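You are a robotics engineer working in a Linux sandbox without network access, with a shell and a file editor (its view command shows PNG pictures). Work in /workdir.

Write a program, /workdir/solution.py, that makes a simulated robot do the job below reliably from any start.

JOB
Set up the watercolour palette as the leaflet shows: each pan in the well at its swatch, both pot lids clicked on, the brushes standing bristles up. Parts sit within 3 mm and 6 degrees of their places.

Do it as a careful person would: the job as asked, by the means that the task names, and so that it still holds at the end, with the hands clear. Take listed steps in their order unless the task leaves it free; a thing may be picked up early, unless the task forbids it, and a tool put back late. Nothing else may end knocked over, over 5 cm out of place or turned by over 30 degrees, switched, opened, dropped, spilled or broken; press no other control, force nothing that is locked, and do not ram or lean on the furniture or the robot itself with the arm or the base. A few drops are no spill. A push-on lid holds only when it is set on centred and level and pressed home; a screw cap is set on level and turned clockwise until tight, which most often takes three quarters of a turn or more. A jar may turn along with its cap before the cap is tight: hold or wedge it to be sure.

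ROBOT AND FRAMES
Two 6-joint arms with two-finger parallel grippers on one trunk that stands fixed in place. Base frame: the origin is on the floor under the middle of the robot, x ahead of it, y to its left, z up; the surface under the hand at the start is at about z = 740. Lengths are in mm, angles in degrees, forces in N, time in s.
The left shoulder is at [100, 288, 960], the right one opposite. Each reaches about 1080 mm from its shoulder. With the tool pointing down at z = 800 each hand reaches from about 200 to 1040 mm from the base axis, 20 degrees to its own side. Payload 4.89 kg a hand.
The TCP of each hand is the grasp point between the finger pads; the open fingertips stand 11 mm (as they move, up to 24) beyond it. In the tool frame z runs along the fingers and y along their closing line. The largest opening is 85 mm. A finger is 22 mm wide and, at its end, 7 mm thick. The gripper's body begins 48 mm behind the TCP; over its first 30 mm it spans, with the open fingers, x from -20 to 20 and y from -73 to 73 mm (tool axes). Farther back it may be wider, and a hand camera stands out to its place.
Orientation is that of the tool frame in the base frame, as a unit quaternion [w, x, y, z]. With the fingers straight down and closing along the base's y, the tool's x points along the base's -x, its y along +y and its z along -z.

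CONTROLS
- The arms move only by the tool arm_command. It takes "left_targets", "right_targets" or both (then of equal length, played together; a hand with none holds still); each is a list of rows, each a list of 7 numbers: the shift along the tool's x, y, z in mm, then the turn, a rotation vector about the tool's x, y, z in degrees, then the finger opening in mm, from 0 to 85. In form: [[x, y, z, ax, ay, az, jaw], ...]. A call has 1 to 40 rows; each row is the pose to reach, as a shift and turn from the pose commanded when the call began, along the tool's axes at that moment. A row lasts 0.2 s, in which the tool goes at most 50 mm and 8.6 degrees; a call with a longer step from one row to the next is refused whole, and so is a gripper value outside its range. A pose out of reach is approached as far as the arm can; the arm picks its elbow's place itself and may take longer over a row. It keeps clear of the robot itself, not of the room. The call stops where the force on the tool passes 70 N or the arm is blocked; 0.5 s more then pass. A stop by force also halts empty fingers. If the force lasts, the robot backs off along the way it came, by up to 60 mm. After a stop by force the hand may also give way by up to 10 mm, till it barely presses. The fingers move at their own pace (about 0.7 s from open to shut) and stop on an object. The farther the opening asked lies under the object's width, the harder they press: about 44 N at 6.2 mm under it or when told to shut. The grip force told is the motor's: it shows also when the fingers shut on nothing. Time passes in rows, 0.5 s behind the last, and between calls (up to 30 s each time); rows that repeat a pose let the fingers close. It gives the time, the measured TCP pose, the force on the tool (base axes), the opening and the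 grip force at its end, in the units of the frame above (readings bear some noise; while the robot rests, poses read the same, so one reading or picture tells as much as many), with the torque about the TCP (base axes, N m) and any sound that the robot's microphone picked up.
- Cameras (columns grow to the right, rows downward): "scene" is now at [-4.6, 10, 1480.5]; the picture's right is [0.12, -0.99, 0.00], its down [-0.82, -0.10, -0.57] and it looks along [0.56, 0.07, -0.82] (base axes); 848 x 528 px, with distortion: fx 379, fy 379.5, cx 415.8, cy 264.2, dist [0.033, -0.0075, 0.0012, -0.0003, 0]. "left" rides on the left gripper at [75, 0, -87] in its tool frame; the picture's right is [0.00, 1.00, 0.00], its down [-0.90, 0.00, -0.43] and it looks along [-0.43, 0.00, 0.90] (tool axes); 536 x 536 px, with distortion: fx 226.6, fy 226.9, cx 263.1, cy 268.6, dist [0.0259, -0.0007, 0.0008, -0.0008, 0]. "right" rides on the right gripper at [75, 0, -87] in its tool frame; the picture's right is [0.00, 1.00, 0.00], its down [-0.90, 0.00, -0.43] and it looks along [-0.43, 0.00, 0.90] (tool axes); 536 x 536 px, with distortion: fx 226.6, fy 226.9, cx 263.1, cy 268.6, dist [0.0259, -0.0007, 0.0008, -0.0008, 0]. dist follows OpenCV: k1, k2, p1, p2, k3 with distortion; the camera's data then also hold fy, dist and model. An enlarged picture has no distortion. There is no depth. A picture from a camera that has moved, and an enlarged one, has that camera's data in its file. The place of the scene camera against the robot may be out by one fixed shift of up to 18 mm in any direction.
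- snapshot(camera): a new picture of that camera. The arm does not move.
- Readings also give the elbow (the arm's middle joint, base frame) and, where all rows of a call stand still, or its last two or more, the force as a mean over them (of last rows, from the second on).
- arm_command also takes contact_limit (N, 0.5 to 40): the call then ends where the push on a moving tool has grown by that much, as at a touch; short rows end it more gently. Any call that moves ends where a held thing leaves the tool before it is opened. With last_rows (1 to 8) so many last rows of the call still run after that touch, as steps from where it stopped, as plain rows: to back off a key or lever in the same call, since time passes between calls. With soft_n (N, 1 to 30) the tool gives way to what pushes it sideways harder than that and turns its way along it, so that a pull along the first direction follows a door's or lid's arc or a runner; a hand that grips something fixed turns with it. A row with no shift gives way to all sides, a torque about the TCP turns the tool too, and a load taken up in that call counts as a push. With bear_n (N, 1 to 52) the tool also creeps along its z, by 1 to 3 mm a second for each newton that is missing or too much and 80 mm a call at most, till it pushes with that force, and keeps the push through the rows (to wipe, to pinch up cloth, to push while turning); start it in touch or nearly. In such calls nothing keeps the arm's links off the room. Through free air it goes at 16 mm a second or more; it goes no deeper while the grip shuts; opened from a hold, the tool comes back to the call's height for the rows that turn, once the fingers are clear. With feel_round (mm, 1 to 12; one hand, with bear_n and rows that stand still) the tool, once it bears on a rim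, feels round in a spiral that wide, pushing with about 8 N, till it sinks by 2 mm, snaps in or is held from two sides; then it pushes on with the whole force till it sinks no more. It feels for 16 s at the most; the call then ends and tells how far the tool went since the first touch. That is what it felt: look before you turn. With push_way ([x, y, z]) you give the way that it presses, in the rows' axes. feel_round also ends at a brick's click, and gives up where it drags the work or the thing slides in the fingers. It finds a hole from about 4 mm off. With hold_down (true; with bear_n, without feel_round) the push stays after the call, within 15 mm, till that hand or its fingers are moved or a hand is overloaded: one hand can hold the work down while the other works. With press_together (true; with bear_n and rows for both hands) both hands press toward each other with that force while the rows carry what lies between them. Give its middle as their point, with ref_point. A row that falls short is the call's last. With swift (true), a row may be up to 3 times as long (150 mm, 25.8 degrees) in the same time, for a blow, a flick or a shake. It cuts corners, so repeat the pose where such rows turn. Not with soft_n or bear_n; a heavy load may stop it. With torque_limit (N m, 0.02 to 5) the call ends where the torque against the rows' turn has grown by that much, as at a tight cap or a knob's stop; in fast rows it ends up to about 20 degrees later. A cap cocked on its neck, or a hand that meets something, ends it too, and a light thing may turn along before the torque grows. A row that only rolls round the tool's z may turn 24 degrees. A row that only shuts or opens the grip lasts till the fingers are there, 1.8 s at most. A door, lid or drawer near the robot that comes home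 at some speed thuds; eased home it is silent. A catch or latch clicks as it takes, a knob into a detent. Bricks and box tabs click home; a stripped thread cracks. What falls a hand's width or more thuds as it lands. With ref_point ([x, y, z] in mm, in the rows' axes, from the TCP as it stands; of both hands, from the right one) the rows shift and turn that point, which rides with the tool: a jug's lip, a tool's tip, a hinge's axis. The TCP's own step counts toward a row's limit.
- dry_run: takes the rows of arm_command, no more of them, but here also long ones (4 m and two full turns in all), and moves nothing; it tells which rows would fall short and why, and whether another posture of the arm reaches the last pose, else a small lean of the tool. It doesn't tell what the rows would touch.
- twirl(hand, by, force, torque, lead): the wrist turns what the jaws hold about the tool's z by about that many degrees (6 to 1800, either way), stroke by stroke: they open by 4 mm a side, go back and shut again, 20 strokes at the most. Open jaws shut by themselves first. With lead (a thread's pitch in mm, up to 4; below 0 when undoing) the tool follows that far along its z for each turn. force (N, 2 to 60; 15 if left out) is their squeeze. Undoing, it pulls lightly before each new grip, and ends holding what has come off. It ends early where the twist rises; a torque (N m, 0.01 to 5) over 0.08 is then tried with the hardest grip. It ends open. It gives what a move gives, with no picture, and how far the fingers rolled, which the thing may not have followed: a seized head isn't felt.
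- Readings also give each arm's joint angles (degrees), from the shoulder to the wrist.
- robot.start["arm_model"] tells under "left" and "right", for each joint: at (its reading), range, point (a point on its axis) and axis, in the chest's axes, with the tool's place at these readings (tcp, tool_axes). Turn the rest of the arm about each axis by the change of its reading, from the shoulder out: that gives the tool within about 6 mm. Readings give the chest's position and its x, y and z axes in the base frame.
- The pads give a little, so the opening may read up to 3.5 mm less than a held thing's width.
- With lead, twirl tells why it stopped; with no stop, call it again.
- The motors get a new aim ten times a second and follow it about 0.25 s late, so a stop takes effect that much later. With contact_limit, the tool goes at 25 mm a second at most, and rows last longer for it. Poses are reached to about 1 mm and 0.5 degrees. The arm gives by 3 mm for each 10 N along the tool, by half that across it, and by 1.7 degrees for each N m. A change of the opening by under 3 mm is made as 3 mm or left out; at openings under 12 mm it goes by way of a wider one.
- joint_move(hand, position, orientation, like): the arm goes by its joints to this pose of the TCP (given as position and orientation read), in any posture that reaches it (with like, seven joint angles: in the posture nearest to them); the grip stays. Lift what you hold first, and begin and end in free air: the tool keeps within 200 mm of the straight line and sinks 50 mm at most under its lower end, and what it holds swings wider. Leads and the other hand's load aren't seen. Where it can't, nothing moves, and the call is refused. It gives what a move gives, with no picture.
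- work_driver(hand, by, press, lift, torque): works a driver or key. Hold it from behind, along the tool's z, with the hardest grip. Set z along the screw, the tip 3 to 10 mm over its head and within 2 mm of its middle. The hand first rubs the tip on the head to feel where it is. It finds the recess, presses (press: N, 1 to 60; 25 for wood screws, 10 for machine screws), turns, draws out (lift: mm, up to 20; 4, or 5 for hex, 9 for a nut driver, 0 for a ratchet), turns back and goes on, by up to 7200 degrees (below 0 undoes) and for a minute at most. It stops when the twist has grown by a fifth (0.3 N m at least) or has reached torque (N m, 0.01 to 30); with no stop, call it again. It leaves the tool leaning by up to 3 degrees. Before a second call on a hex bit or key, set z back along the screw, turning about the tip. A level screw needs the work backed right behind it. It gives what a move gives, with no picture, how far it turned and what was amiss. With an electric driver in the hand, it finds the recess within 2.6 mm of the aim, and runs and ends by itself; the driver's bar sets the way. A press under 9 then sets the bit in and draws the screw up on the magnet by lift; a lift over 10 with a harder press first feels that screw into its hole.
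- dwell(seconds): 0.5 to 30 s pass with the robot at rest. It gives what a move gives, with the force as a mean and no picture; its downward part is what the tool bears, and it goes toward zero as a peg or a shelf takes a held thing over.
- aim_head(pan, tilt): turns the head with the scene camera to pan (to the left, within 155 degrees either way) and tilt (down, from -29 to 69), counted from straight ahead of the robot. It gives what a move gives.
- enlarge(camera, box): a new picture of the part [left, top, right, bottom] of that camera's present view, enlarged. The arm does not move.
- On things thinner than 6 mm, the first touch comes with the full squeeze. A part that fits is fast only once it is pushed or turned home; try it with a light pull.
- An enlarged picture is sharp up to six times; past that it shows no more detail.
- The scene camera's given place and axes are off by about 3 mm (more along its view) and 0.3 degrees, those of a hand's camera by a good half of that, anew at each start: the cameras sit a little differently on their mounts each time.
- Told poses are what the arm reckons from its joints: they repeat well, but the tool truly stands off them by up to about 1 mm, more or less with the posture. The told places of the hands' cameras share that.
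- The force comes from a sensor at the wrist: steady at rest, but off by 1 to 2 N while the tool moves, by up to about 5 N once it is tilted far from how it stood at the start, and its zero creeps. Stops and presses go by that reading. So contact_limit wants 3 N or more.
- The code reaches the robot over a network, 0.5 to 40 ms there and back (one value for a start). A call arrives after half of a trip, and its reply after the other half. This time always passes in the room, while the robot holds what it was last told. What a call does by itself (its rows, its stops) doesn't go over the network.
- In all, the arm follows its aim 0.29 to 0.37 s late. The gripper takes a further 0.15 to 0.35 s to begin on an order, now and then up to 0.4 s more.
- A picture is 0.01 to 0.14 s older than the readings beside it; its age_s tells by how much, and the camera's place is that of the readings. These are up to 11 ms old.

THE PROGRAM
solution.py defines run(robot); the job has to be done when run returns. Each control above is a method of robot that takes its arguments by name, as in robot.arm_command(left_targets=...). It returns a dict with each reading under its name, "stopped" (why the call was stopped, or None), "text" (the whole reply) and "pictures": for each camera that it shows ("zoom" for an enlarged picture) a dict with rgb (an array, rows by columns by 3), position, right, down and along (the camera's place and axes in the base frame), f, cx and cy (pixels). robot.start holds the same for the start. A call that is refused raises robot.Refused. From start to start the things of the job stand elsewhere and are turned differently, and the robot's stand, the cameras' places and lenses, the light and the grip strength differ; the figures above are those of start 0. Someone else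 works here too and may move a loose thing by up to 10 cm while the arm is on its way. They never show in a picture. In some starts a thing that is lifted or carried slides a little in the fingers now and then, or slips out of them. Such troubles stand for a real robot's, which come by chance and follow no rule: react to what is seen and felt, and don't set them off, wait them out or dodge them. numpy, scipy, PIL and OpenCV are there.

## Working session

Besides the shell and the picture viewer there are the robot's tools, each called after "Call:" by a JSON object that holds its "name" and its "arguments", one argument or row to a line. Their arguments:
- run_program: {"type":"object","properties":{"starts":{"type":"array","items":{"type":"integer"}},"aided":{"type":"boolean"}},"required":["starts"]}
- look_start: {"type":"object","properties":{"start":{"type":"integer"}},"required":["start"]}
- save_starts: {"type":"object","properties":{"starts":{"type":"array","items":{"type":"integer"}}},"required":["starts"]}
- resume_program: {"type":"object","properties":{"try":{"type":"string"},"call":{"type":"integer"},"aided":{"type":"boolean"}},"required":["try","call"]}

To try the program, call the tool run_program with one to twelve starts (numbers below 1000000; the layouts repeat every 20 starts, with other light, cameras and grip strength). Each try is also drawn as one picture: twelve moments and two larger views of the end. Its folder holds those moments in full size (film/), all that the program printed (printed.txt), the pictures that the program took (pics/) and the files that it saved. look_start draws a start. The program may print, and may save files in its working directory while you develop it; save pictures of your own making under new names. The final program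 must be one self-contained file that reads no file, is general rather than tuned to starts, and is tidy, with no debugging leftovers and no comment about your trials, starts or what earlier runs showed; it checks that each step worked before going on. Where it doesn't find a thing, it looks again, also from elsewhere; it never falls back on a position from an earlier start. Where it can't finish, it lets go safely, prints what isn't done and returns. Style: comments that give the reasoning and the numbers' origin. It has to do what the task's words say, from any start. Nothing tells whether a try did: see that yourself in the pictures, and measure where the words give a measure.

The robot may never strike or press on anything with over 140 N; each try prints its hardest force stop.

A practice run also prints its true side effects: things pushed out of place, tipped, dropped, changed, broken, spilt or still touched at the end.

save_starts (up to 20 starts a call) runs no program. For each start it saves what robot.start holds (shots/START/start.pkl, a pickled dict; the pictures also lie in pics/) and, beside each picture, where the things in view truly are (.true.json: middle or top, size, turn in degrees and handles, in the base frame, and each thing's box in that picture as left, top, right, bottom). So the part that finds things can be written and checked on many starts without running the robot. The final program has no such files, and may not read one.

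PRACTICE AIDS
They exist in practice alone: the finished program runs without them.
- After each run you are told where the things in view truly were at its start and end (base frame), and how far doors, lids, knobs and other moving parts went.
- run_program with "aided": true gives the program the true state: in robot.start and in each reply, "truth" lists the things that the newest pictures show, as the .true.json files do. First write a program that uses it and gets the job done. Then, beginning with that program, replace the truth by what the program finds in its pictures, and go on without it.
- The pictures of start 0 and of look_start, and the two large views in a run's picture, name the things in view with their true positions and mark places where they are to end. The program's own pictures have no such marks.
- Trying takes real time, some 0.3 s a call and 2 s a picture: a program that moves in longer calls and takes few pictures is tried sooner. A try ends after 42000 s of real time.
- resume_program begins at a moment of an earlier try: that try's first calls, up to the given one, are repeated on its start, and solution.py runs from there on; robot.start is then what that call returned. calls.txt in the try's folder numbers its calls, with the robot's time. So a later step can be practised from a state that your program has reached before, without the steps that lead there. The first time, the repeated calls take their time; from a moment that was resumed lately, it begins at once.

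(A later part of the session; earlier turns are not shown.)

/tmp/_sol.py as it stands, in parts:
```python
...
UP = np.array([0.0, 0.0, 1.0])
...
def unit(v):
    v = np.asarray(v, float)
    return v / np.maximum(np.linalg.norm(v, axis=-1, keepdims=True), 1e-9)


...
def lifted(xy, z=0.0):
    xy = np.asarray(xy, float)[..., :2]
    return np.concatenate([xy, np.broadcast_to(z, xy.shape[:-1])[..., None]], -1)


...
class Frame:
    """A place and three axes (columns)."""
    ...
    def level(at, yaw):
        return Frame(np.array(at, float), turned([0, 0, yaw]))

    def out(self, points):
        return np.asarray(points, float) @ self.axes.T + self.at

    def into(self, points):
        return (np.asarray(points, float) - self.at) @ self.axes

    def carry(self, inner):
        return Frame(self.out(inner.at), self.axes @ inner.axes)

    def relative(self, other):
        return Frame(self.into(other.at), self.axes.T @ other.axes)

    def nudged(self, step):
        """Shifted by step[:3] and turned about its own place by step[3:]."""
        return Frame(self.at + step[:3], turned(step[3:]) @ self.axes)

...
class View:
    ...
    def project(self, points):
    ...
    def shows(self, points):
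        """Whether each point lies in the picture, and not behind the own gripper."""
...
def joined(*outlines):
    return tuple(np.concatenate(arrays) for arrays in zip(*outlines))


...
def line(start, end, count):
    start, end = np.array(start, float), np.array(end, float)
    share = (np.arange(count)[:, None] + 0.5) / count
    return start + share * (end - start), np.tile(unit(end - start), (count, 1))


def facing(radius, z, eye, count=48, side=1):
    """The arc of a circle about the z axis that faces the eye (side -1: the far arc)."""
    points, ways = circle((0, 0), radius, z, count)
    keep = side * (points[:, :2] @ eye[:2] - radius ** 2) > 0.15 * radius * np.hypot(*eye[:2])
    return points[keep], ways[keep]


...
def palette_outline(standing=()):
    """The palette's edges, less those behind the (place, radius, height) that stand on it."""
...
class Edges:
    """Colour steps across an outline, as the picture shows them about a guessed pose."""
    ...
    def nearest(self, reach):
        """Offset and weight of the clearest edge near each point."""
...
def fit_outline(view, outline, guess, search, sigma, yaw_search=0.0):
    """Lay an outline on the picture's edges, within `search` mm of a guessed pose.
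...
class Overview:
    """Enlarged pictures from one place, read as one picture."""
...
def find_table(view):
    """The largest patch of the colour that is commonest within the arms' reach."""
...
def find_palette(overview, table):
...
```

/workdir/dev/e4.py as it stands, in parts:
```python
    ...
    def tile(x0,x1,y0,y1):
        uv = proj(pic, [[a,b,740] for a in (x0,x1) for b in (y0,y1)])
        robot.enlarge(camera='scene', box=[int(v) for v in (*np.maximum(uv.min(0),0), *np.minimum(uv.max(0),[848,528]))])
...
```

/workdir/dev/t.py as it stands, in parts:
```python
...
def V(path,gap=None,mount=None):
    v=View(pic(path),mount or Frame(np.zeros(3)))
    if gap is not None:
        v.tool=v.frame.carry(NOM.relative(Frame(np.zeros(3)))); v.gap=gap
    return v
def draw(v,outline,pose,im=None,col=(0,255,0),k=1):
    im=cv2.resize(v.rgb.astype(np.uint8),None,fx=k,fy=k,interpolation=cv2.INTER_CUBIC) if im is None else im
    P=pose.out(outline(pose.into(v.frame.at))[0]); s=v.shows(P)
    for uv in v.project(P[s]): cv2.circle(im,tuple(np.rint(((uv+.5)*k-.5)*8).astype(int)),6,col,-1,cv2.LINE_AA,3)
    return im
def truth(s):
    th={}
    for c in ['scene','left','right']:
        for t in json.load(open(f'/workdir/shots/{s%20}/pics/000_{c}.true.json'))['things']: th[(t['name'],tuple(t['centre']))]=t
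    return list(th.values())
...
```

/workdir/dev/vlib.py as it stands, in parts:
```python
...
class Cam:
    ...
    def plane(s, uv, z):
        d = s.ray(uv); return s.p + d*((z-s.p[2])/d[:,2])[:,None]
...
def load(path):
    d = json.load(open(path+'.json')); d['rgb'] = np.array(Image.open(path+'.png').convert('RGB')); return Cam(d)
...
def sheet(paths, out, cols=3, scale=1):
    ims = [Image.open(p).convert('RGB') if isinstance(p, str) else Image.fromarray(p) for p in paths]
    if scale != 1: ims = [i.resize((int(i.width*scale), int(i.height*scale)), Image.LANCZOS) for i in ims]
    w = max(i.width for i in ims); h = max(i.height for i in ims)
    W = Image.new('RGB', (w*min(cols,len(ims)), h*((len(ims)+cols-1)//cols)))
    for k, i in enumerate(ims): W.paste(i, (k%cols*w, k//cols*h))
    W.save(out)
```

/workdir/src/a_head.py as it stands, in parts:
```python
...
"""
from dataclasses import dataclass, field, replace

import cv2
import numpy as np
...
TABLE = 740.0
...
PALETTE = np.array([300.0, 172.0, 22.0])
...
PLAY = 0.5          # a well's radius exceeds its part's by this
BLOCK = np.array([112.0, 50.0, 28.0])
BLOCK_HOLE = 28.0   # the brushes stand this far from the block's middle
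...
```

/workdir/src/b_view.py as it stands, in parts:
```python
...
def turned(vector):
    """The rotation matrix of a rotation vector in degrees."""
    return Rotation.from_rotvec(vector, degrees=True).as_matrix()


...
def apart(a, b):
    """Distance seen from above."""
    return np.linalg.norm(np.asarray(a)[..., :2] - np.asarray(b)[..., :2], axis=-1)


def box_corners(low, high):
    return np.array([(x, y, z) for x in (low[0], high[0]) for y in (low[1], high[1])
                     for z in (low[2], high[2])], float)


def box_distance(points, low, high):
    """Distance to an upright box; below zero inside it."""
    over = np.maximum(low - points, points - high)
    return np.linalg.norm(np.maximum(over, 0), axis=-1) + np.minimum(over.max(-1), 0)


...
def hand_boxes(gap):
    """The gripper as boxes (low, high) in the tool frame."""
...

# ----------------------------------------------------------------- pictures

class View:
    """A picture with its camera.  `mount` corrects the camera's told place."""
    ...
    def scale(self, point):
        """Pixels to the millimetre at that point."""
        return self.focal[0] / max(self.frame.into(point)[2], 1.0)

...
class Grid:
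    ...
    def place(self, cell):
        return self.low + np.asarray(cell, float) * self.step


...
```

View /workdir/v/a.png

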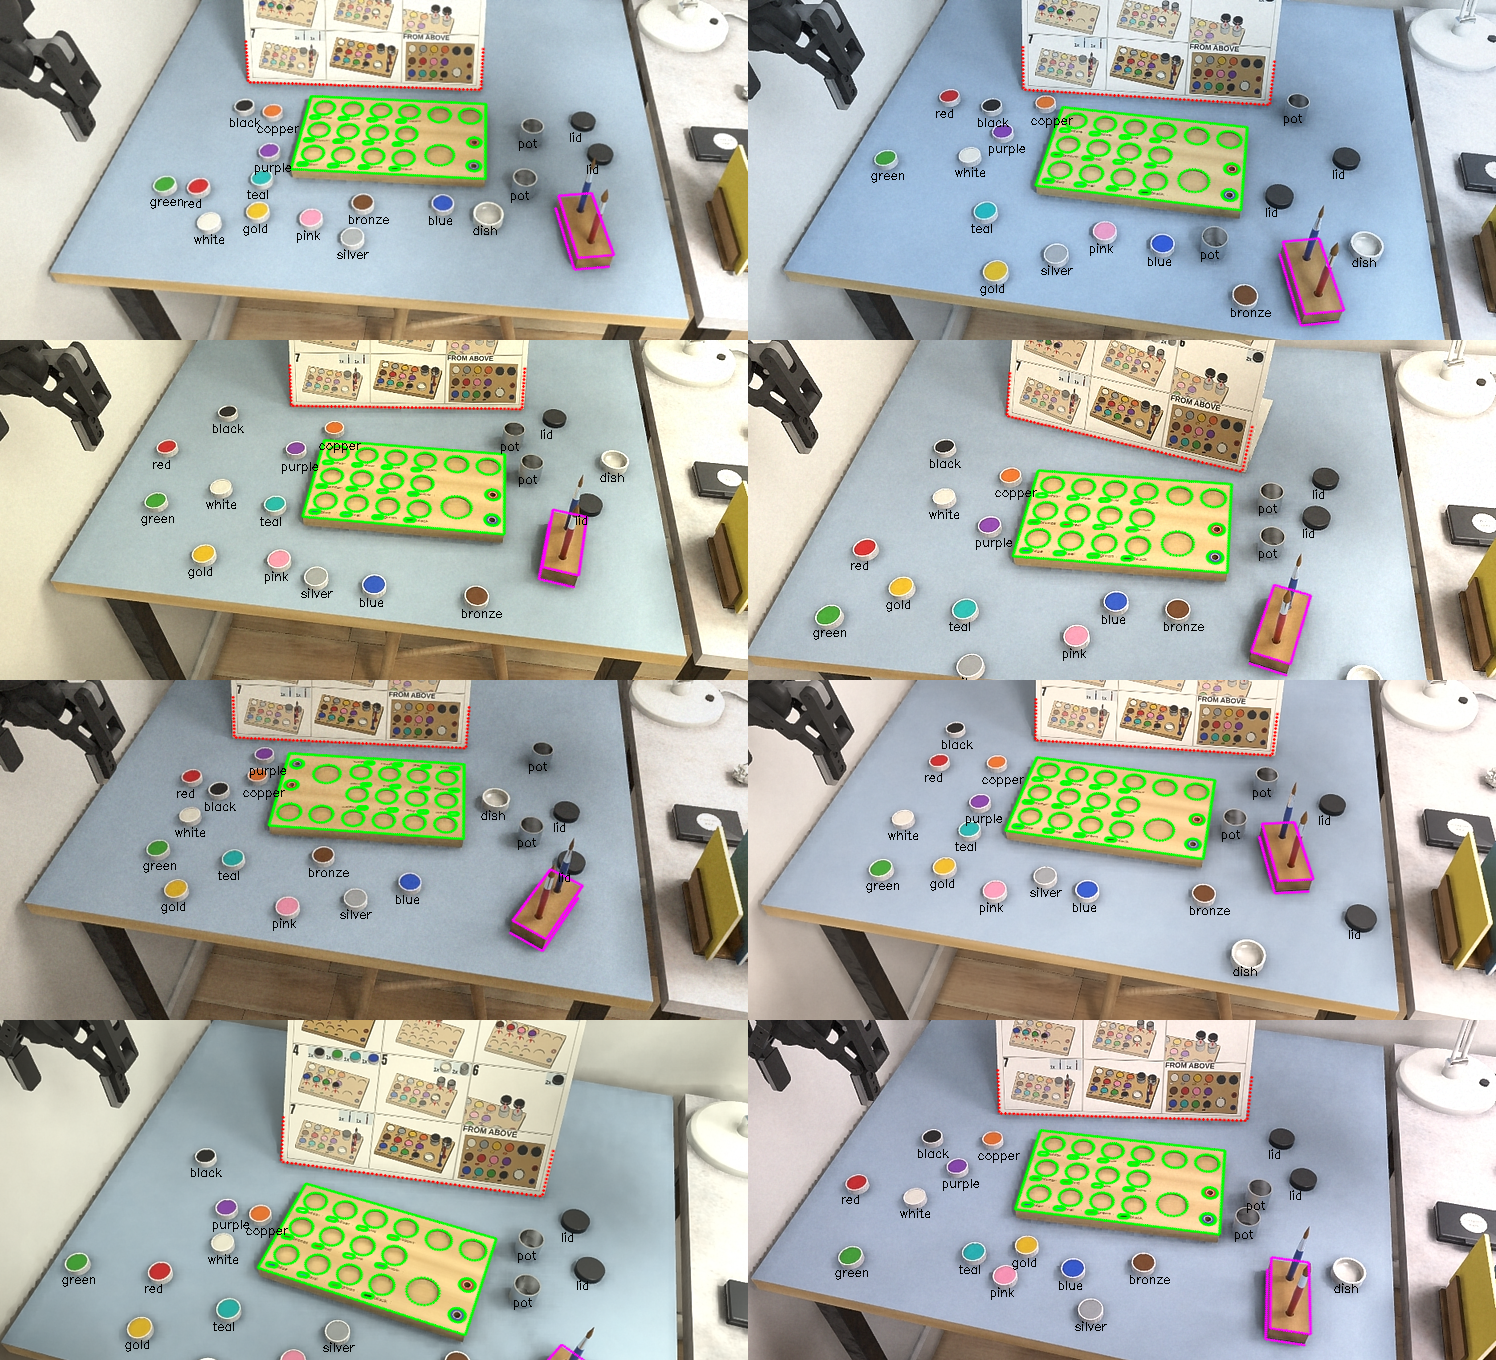

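```bash
cd /workdir && cat > dev/s2.py <<'E'
exec(open('/workdir/dev/t.py').read())
def gap6(a,b): return np.r_[a.at-b.at, Rotation.from_matrix(a.axes@b.axes.T).as_rotvec(degrees=True)]
for s in (21,23,26,28,31,33,36,39):
    d=f'runs/007_start{s}/pics/'
    tb=find_table(V(d+'003_scene'))
    ov=Overview(V(d+'004_zoom'),[V(d+f'{k:03d}_zoom') for k in (5,6,7,8)])
    p=find_palette(ov,tb).pose
    g=Frame.level(lifted(p.at,762),p.yaw)
    vs=[V(d+f'{k:03d}_zoom',85) for k in (13,15,18)]
    fs=[fit_outline(v,palette_outline(),g,25,(9,9,9,1,1,2),1) for v in vs]
    seen=[(v.told,v.frame.relative(f.pose)) for v,f in zip(vs,fs)]
    def res(x):
        m=Frame(np.zeros(3)).nudged(x[:6]); P=g.nudged(np.r_[x[6],x[7],0,0,0,x[8]])
        return np.r_[np.concatenate([gap6(t.carry(m).carry(r),P)/([.3]*3+[.08]*3) for t,r in seen]), x[:6]/([2]*3+[.3]*3)]
    r=least_squares(res,np.zeros(9))
    pal=[t for t in truth(s) if 'palette' in t['name']][0]
    print(s,np.array([f.support for f in fs]),'mount',r.x[:6],'err',g.at[:2]+r.x[6:8]-pal['centre'][:2],'res',np.abs(r.fun[:18].reshape(3,6)*([.3]*3+[.08]*3)).max(0))
E
python dev/s2.py; python - <<'E'
import sys; sys.path.insert(0,'/workdir/dev')
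from vlib import *
sheet([f'/workdir/runs/006_start0/pics/{k}' for k in sorted(__import__('os').listdir('/workdir/runs/006_start0/pics')) if k.endswith('png') and k[:3] in ('007','009','012','016','021','025')],'/workdir/v/a.png',cols=3)
E
```

```text
21 [1. 1. 1.] mount [ 0.51  0.6  -1.43 -0.29 -0.01 -0.02] err [-0.35  0.42] res [0.02 0.03 0.11 0.03 0.06 0.01]
23 [1. 1. 1.] mount [-0.15  1.32  0.15  0.23  0.14  0.07] err [-0.41 -0.31] res [0.01 0.03 0.06 0.   0.07 0.01]
26 [1. 1. 1.] mount [-0.9  -0.46  2.67 -0.03  0.19  0.13] err [-0.43 -1.47] res [0.1  0.04 0.12 0.06 0.1  0.02]
28 [0.99 1.   1.  ] mount [ 0.12  0.22 -0.01  0.07  0.03  0.01] err [ 0.25 -0.62] res [0.04 0.09 0.2  0.04 0.1  0.01]
31 [1. 1. 1.] mount [-1.64  1.46  0.24  0.1  -0.07  0.02] err [-0.57  0.1 ] res [0.05 0.04 0.22 0.03 0.06 0.01]
33 [1. 1. 1.] mount [ 1.75  2.17  0.89 -0.11  0.12 -0.01] err [0.58 0.51] res [0.07 0.12 0.02 0.02 0.06 0.02]Traceback (most recent call last):
  File "/workdir/dev/s2.py", line 9, in <module>
    vs=[V(d+f'{k:03d}_zoom',85) for k in (13,15,18)]
        ~^^^^^^^^^^^^^^^^^^^^^^
  File "<string>", line 15, in V
  File "<string>", line 12, in pic
FileNotFoundError: [Errno 2] No such file or directory: 'runs/007_start36/pics/013_zoom.json'
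```

View /workdir/v/a.png

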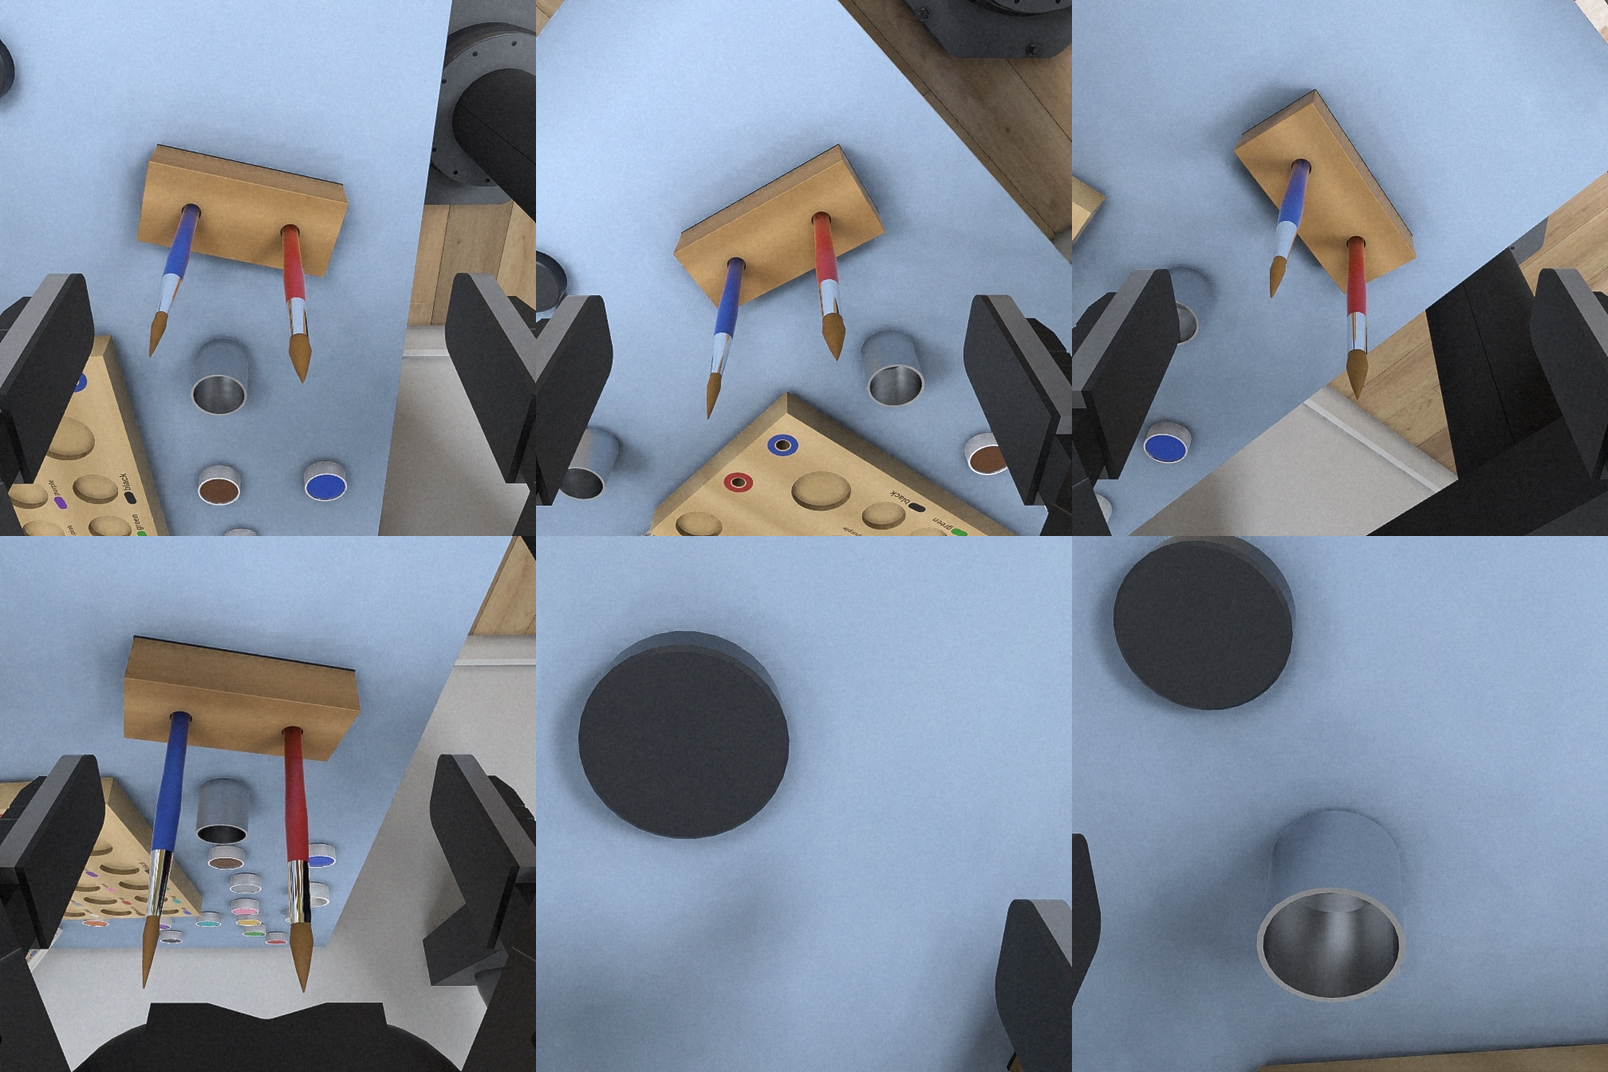

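```bash
cd /workdir && cat > dev/s3.py <<'E'
exec(open('/workdir/dev/t.py').read())
d='runs/006_start0/pics/'
vs=[V(d+f'{k:03d}_zoom',85) for k in (7,9,12,16)]
from vlib import load,tri
cams=[load(d+f'{k:03d}_zoom') for k in (7,9,12,16)]
C=np.array([cams[0].plane([[149,161],[348,203],[325,277],[139,240]],768)])[0]
print(C, np.linalg.norm(C-np.roll(C,-1,0),axis=1))
g=Frame.level(C.mean(0),np.degrees(np.arctan2(*(C[1]-C[0])[1::-1])))
def shape_fit(views,make,x0,poses,sig):
    # generic joint refinement of shape numbers with one free pose a view
    x=np.array(x0,float)
    for it in range(6):
        A=[];b=[]
        for i,v in enumerate(views):
            poses[i]=fit_outline(v,make(x),poses[i],0,sig).pose
            e=Edges(v,make(x),poses[i],3.0 if it<3 else 1.5); off,w=e.nearest(3.0 if it<3 else 1.5)
            eye=poses[i].into(v.frame.at); P0,W0=make(x)(eye); seen=v.shows(poses[i].out(P0))
            uv=v.project(poses[i].out(P0[seen])); al=unit(v.project(poses[i].out(P0[seen]+0.05*W0[seen]))-uv); ac=al[:,::-1]*(1,-1)
            J=np.stack([((v.project(poses[i].out(make(x+dx)(eye)[0][seen]))-uv)*ac).sum(-1)/1e-4 for dx in 1e-4*np.eye(len(x))],1)
            w=np.sqrt(w/(1+(off/0.7)**2))
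            row=np.zeros((len(off),len(x)+6*len(views))); row[:,:len(x)]=J; row[:,len(x)+6*i:len(x)+6*i+6]=e.slopes
            A.append(row*w[:,None]); b.append(off*w)
        pr=np.diag(np.r_[np.full(len(x),0.3),np.tile(1/np.array(sig),len(views))])
        s=np.linalg.lstsq(np.vstack(A+[pr]),np.r_[np.concatenate(b),np.zeros(len(pr))],rcond=None)[0]
        x+=s[:len(x)]
    return x,poses
def mk(x):
    def o(eye):
        c=np.array([(-1,-1,0),(1,-1,0),(1,1,0),(-1,1,0)])*(x[0]/2,x[1]/2,0)
        p,w=joined(*[line(a,b,24) for a,b in zip(c,np.roll(c,-1,0))])
        seen=((eye-p)*np.cross(w,UP)).sum(-1)>0
        return joined((p,w),(p[seen]-x[2]*UP,w[seen]),*[ (lambda q:(q[0]+(s*x[3],0,0),q[1]))((lambda r:(r[0]*(x[4]/5,x[4]/5,1),r[1]))(facing(5,0,eye-(s*28,0,0),32))) for s in (-1,1)])
    return o
if __name__=='__main__':
    poses=[fit_outline(v,mk([110,48,28,28,5]),g,8,(5,5,.3,.1,.1,3),2).pose for v in vs]
    x,poses=shape_fit(vs,mk,[110,48,28,28,5],poses,(5,5,0.05,.1,.1,3))
    print(x,[p.at for p in poses])
    sheet([draw(v,mk(x),p,k=2)[150:750,150:850] for v,p in zip(vs,poses)],'v/a.png',cols=2)
E
python dev/s3.py
```

```text
[[ 477.19 -166.74  768.  ]
 [ 371.44 -141.39  768.  ]
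 [ 381.95  -93.08  768.  ]
 [ 487.77 -119.03  768.  ]] [108.75  49.43 108.95  48.87]
[109.54  49.83  25.94  27.96   5.28] [array([ 430.25, -130.06,  767.83]), array([ 430.68, -130.29,  767.92]), array([ 429.88, -130.17,  767.97]), array([ 430.74, -129.74,  767.79])]
```

View /workdir/v/a.png

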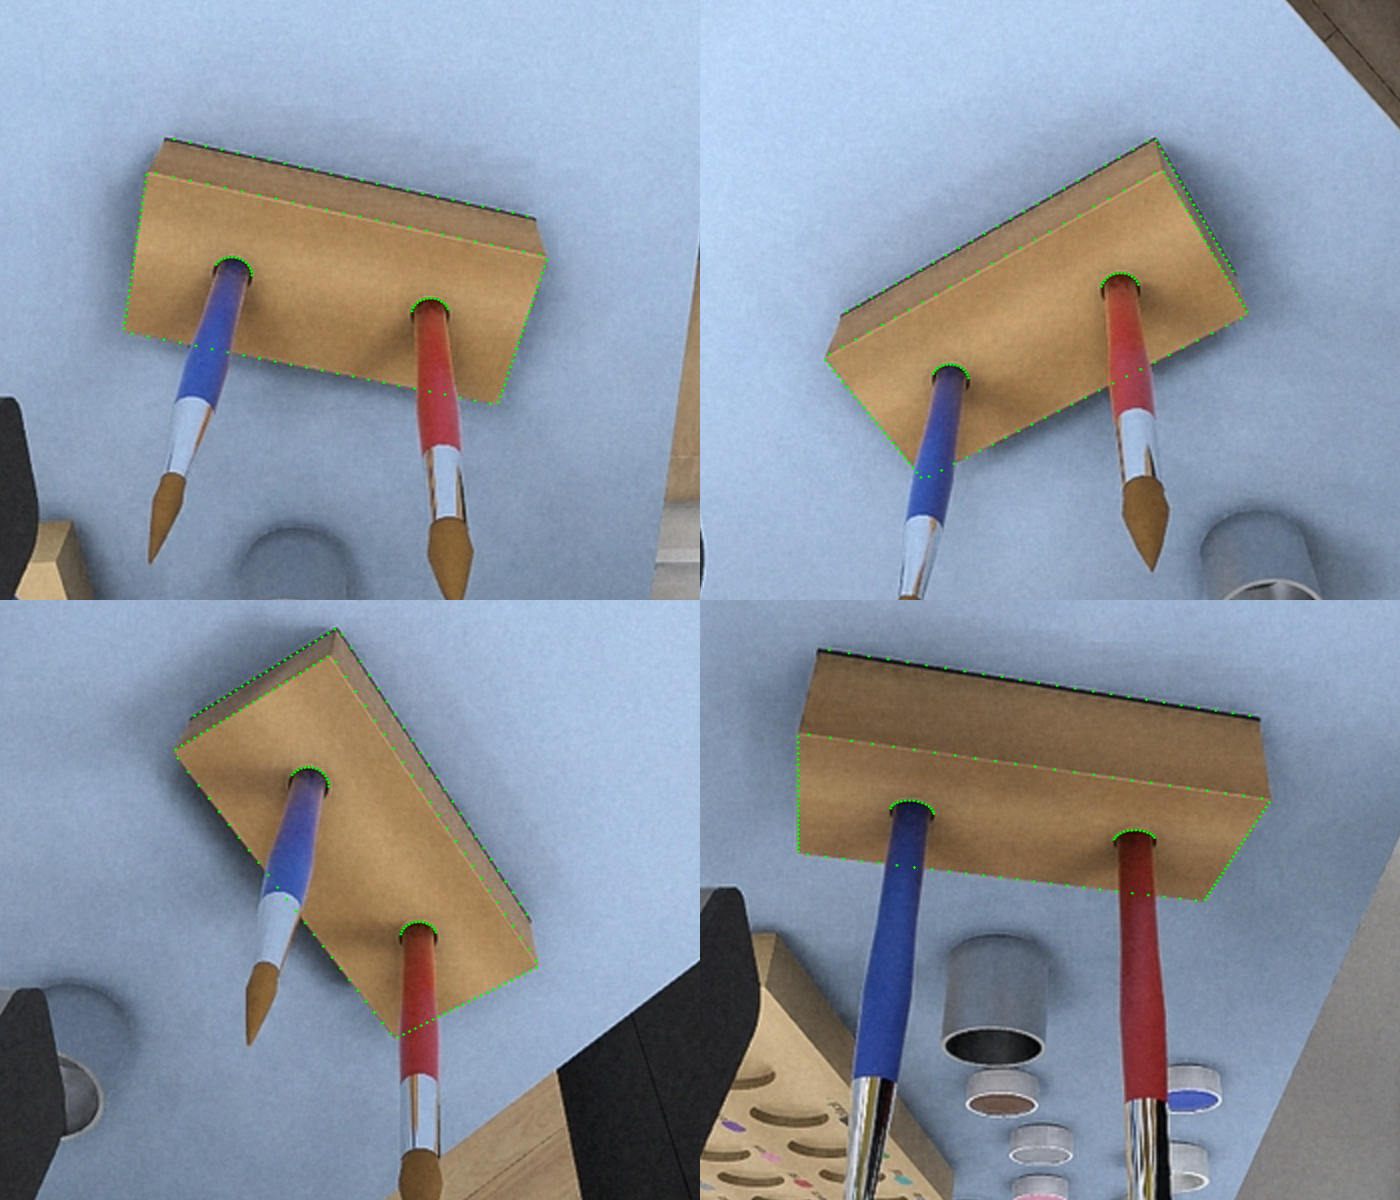

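```bash
cd /workdir && sed -i 's/BLOCK = np.array(\[112.0, 50.0, 28.0\])/BLOCK = np.array([110.0, 50.0, 27.0])/' src/a_head.py && cat > src/d_arm.py <<'E'


# ----------------------------------------------------------------- the arms

class Trouble(Exception):
    """A step did not work; the hand lets go safely and the table is looked at anew."""


def stance(at, yaw, lean=0.0):
    """The tool pointing down, leaning about the line along which its fingers close."""
    return Frame(np.array(at, float), turned([0, 0, yaw]) @ turned([0, lean + 180, 0]))


def raised(pose, by):
    return Frame(pose.at + by * UP, pose.axes)


def turn_between(a, b):
    """The rotation vector, in degrees and base axes, from one frame to another."""
    return Rotation.from_matrix(b.axes @ a.axes.T).as_rotvec(degrees=True)


@dataclass
class Room:
    """What the arm has to miss: balls (x, y, z, radius), the wall and the table."""
    balls: np.ndarray
    table: Table


class Arm:
    # Read from the arm model: the two long links, how far the wrist's middle lies behind the
    # TCP and beside the arm's plane, and the length of the wrist's short link.
    UPPER, FORE, HAND, ASIDE, WRIST = 425.0, 392.0, 242.0, 134.0, 100.0

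    def __init__(self, robot, side):
        self.robot, self.side, self.sign = robot, side, 1 if side == 'left' else -1
        self.base = np.add(robot.start['chest position'], robot.start['arm_model'][side]['point'][0])
        self.read(robot.start)
        self.jaw = min(self.gap, 85.0)
        self.lens = self.pose.relative(View(robot.start['pictures'][side], Frame(np.zeros(3))).told)
        self.mount = None
        # High, and near the chest, the hand hides none of the table from the head.
        self.rest = stance((370, 370 * self.sign, 1150), 0)

    def read(self, reply):
        w, x, y, z = reply[self.side + '_orientation']
        self.pose = Frame(np.array(reply[self.side + '_position'], float),
                          Rotation.from_quat([x, y, z, w]).as_matrix())
        self.gap, self.reply = reply[self.side + '_finger_gap'], reply

    def heading(self, wrist):
        """The direction of the arm's plane, in radians, for that place of the wrist."""
        out = wrist - self.base
        aside = np.minimum(self.ASIDE / apart(wrist, self.base), 1)
        return np.arctan2(out[..., 1], out[..., 0]) + self.sign * np.arcsin(aside)

    def yaw(self, pose):
        """The tool's yaw, counted the way round that the last joint can reach it."""
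        ahead = np.degrees(self.heading(pose.at - self.HAND * pose.axes[:, 2]))
        yaw = np.degrees(np.arctan2(-pose.axes[0, 1], pose.axes[1, 1]))
        return ahead + (yaw - ahead + 180) % 360 - 180

    def links(self, at, axes):
        """Balls that cover the arm for each pose, and how much reach is to spare."""
        along = axes[:, :, 2]
        wrist = at - self.HAND * along
        heading = self.heading(wrist)
        ahead = lifted(np.stack([np.cos(heading), np.sin(heading)], -1))
        outward = self.sign * np.cross(UP, ahead)
        knee = wrist + self.WRIST * unit(np.cross(self.sign * outward, along))
        end = knee + self.ASIDE * outward       # the forearm's end, in the arm's plane
        span = np.linalg.norm(end - self.base, axis=-1, keepdims=True)
        way = (end - self.base) / span
        part = (span ** 2 + self.UPPER ** 2 - self.FORE ** 2) / (2 * span)
        rise = np.sqrt(np.maximum(self.UPPER ** 2 - part ** 2, 0))
        elbow = self.base + part * way + rise * np.cross(way, self.sign * outward)
        spans = [(at - 110 * along, wrist - 20 * along, 5, 48), (wrist, knee, 4, 48),
                 (knee, end + 20 * outward, 6, 48), (end, elbow, 12, 45), (elbow, elbow, 1, 62)]
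        balls = [np.c_[a + share * (b - a), np.full(len(at), radius)]
                 for a, b, count, radius in spans for share in np.linspace(0, 1, count)]
        spare = np.minimum(self.UPPER + self.FORE - 6 - span[:, 0], apart(wrist, self.base) - 200)
        return np.stack(balls, 1), spare

    def clearance(self, poses, gap, room, load=()):
        """For each pose, the least room round the arm, the hand and its load (boxes)."""
        at, axes = np.array([p.at for p in poses]), np.array([p.axes for p in poses])
        boxes = hand_boxes(gap) + BODY_BOXES + list(load)
        corners = np.concatenate([box_corners(*box) for box in boxes]) @ axes.swapaxes(1, 2)
        corners += at[:, None]
        links, least = self.links(at, axes)
        # The wall stands just beyond the table's left edge.
        wall = room.table.high[1]
        least = np.minimum(least, wall - corners[..., 1].max(1))
        least = np.minimum(least, wall - (links[..., 1] + links[..., 3]).max(1))
        bulk = corners[:, 8 * len(hand_boxes(gap)):8 * (len(boxes) - len(load))]
        least = np.minimum(least, bulk[..., 2].min(1) - TABLE - PALETTE[2])
        for i, pose in enumerate(poses):
            # What lies wholly under the fingertips can't be met.
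            balls = room.balls[room.balls[:, 2] + room.balls[:, 3] > corners[i, :, 2].min() - 6]
            near = balls[np.linalg.norm(balls[:, :3] - pose.at, axis=1) < 220]
            if len(near):
                local = pose.into(near[:, :3])
                low, high = np.array(boxes).transpose(1, 0, 2)[:, :, None]
                least[i] = min(least[i], (box_distance(local, low, high) - near[:, 3]).min())
            tall = balls[balls[:, 2] > TABLE + 60]
            if len(tall):
                between = np.linalg.norm(links[i, :, None, :3] - tall[:, :3], axis=-1)
                least[i] = min(least[i], (between - links[i, :, None, 3] - tall[:, 3]).min())
        return least

    def between(self, a, b, step, turn=8.0):
        """Poses from a to b in even steps; the wrist turns the way round that it can."""
        yaws = self.yaw(a), self.yaw(b)
        bare = [Frame(p.at, turned([0, 0, -yaw]) @ p.axes) for p, yaw in zip((a, b), yaws)]
        lean = turn_between(*bare)
        angle = np.hypot(yaws[1] - yaws[0], 1.2 * np.linalg.norm(lean))
        count = int(max(np.linalg.norm(b.at - a.at) / step, angle / turn)) + 1
        return [Frame(a.at + share * (b.at - a.at),
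                      turned([0, 0, yaws[0] + share * (yaws[1] - yaws[0])])
                      @ turned(share * lean) @ bare[0].axes)
                for share in np.arange(1, count + 1) / count]

    def routes(self, start, goal, lowest):
        """Ways to the goal as lists of corners, the low and straight ones first."""
        def level(pose, z):
            return raised(pose, max(z - pose.at[2], 0))
        middle = self.between(start, goal, np.inf, np.inf)[0].at / 2 + start.at / 2
        halfway = self.between(start, goal, apart(start.at, goal.at) / 1.5 + 1, np.inf)[0]
        aside = unit(np.cross(UP, goal.at - start.at))
        options = sorted(product((0, 20, 45, 80, 120, 170, 240), (0, 70, -70, 140, -140)),
                         key=lambda option: option[0] + 0.3 * abs(option[1]))
        for climb, bend in options:
            z = lowest + climb
            first, last = level(start, z), level(goal, z)
            if bend:
                yield [first, Frame(lifted(middle + bend * aside, z), halfway.axes), last, goal]
            else:
                yield [first, last, goal]

    def travel(self, goal, room, lowest, load=(), step=45.0):
        """Go there by the first way that has room, with the TCP at least `lowest` high."""
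        best, most = None, 0.0
        ends = self.clearance([self.pose, goal], self.jaw, room, load).min()
        for corners in self.routes(self.pose, goal, lowest):
            poses = [pose for a, b in zip(corners[:-2], corners[1:-1])
                     for pose in self.between(a, b, 15.0, 10.0)]
            least = self.clearance(corners[:1] + poses, self.jaw, room, load).min()
            if least > most:
                best, most = corners, least
            if least > min(8.0, ends - 1):
                best = corners
                break
        if best is None:
            raise Trouble('no free way for the %s arm' % self.side)
        poses = []
        for a, b in zip([self.pose] + best, best):
            if np.linalg.norm(b.at - a.at) > 1 or np.linalg.norm(turn_between(a, b)) > 0.5:
                # The arm lags its aim by up to two rows: waiting keeps it from cutting the corner.
                poses += poses[-1:] * 2 + self.between(a, b, step)
        self.follow(poses or [goal])

    def command(self, poses, **options):
        """One call of the arm; gives why it was stopped, if it was."""
        rows = [[*self.pose.into(pose.at), *(turn_between(self.pose, pose) @ self.pose.axes), self.jaw]
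                for pose in poses]
        self.read(self.robot.arm_command(**{self.side + '_targets': np.array(rows).tolist()}, **options))
        return self.reply['stopped']

    def follow(self, poses):
        """Go through these poses in free air."""
        while poses:
            # A call takes 40 rows, and their turns are told from where it begins.
            turns = np.cumsum([np.linalg.norm(turn_between(a, b))
                               for a, b in zip([self.pose] + poses, poses)])
            count = min(40, int((turns < 120).sum()))
            stopped = self.command(poses[:count])
            if stopped:
                raise Trouble('the %s arm was stopped: %s' % (self.side, stopped))
            if np.linalg.norm(self.pose.at - poses[count - 1].at) > 3:
                raise Trouble('the %s arm fell short' % self.side)
            poses = poses[count:]

    def go(self, goal, step=25.0):
        self.follow(self.between(self.pose, goal, step))

    def feel(self, goal, limit=4.0):
        """Creep to the goal, or till something is touched; gives whether it was."""
        stopped = self.command(self.between(self.pose, goal, 2.5), contact_limit=limit)
        if stopped and 'changed by as much as was asked' not in stopped:
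            raise Trouble('the %s arm was stopped: %s' % (self.side, stopped))
        return bool(stopped)

    def set_jaw(self, jaw):
        self.jaw = float(np.clip(jaw, 0, 85))
        self.command([self.pose] * 3)

    def look(self, centre, reach):
        """An enlarged picture of what lies within `reach` of that place."""
        mount = self.mount or Frame(np.zeros(3))
        whole = View(self.robot.start['pictures'][self.side], mount)
        whole.frame = self.pose.carry(self.lens).carry(mount)
        size = min(2 * reach * whole.scale(centre), whole.size[0])
        corner = np.clip(whole.project(centre) - size / 2, 0, whole.size - size)
        picture = self.robot.enlarge(camera=self.side, box=np.r_[corner, corner + size].astype(int).tolist())
        return View(picture['pictures']['zoom'], mount, self.pose, self.gap)
E
python - <<'E'
p='/workdir/src/b_view.py'
s=open(p).read()
s=s.replace('''# ----------------------------------------------------------------- pictures
''','''# The camera with its bracket, and the case on the gripper's back.
BODY_BOXES = [(np.array([20.0, -20, -135]), np.array([102.0, 20, -76])),
              (np.array([-68.0, -30, -145]), np.array([20.0, 30, -85]))]


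# ----------------------------------------------------------------- pictures
''')
open(p,'w').write(s)
p='/workdir/src/a_head.py'
s=open(p).read()
s=s.replace("from dataclasses import dataclass, field, replace\n","from dataclasses import dataclass, field, replace\nfrom itertools import product\n")
open(p,'w').write(s)
E
cat > dev/s4.py <<'E'
exec(open('/workdir/dev/t.py').read())
class R: pass
for k in (0,15):
    r=R(); r.start=pickle.load(open(f'shots/{k}/start.pkl','rb'))
    for side in ('left','right'):
        a=Arm(r,side)
        b,sp=a.links(a.pose.at[None],a.pose.axes[None])
        print(side,b[0,-1],r.start[side+'_elbow'],sp,a.lens.at,a.yaw(a.pose), np.abs(stance(a.pose.at,0).axes-a.pose.axes).max())
        b,sp=a.links(a.rest.at[None],a.rest.axes[None]); print('  rest',sp,np.abs(b[0,:,1]).max(),(np.abs(b[0,:,1])+b[0,:,3]).max())
print(stance((0,0,0),0,25.5).carry(a.lens).axes[:,2])
E
python dev/s4.py
```

```text
left [  -8.25  399.42 1378.76   62.  ] [-6.1, 393.1, 1378.8] [213.96] [ 75.   -0.4 -87.1] 0.0 1.2246467991473532e-16
  rest [113.92] 490.2651129027335 538.2651129027336
right [ 163.77 -376.35 1369.66   62.  ] [161.0, -370.0, 1370.0] [218.78] [ 74.9   -0.32 -88.  ] 0.0 0.001999998000002
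  rest [113.89] 490.1711635448642 538.1711635448642
left [ -62.61  340.37 1359.07   62.  ] [-58.9, 334.1, 1359.1] [165.72] [ 74.6  -0.4 -87. ] 0.0 1.2246467991473532e-16
  rest [114.12] 490.2921743256199 538.29217432562
right [ 210.98 -328.14 1346.5    62.  ] [207.0, -322.0, 1346.1] [154.03] [ 74.8   -0.25 -87.8 ] -0.11459152082900914 0.001999998000002
  rest [114.09] 490.1983077603791 538.1983077603791
[-0.  0. -1.]
```

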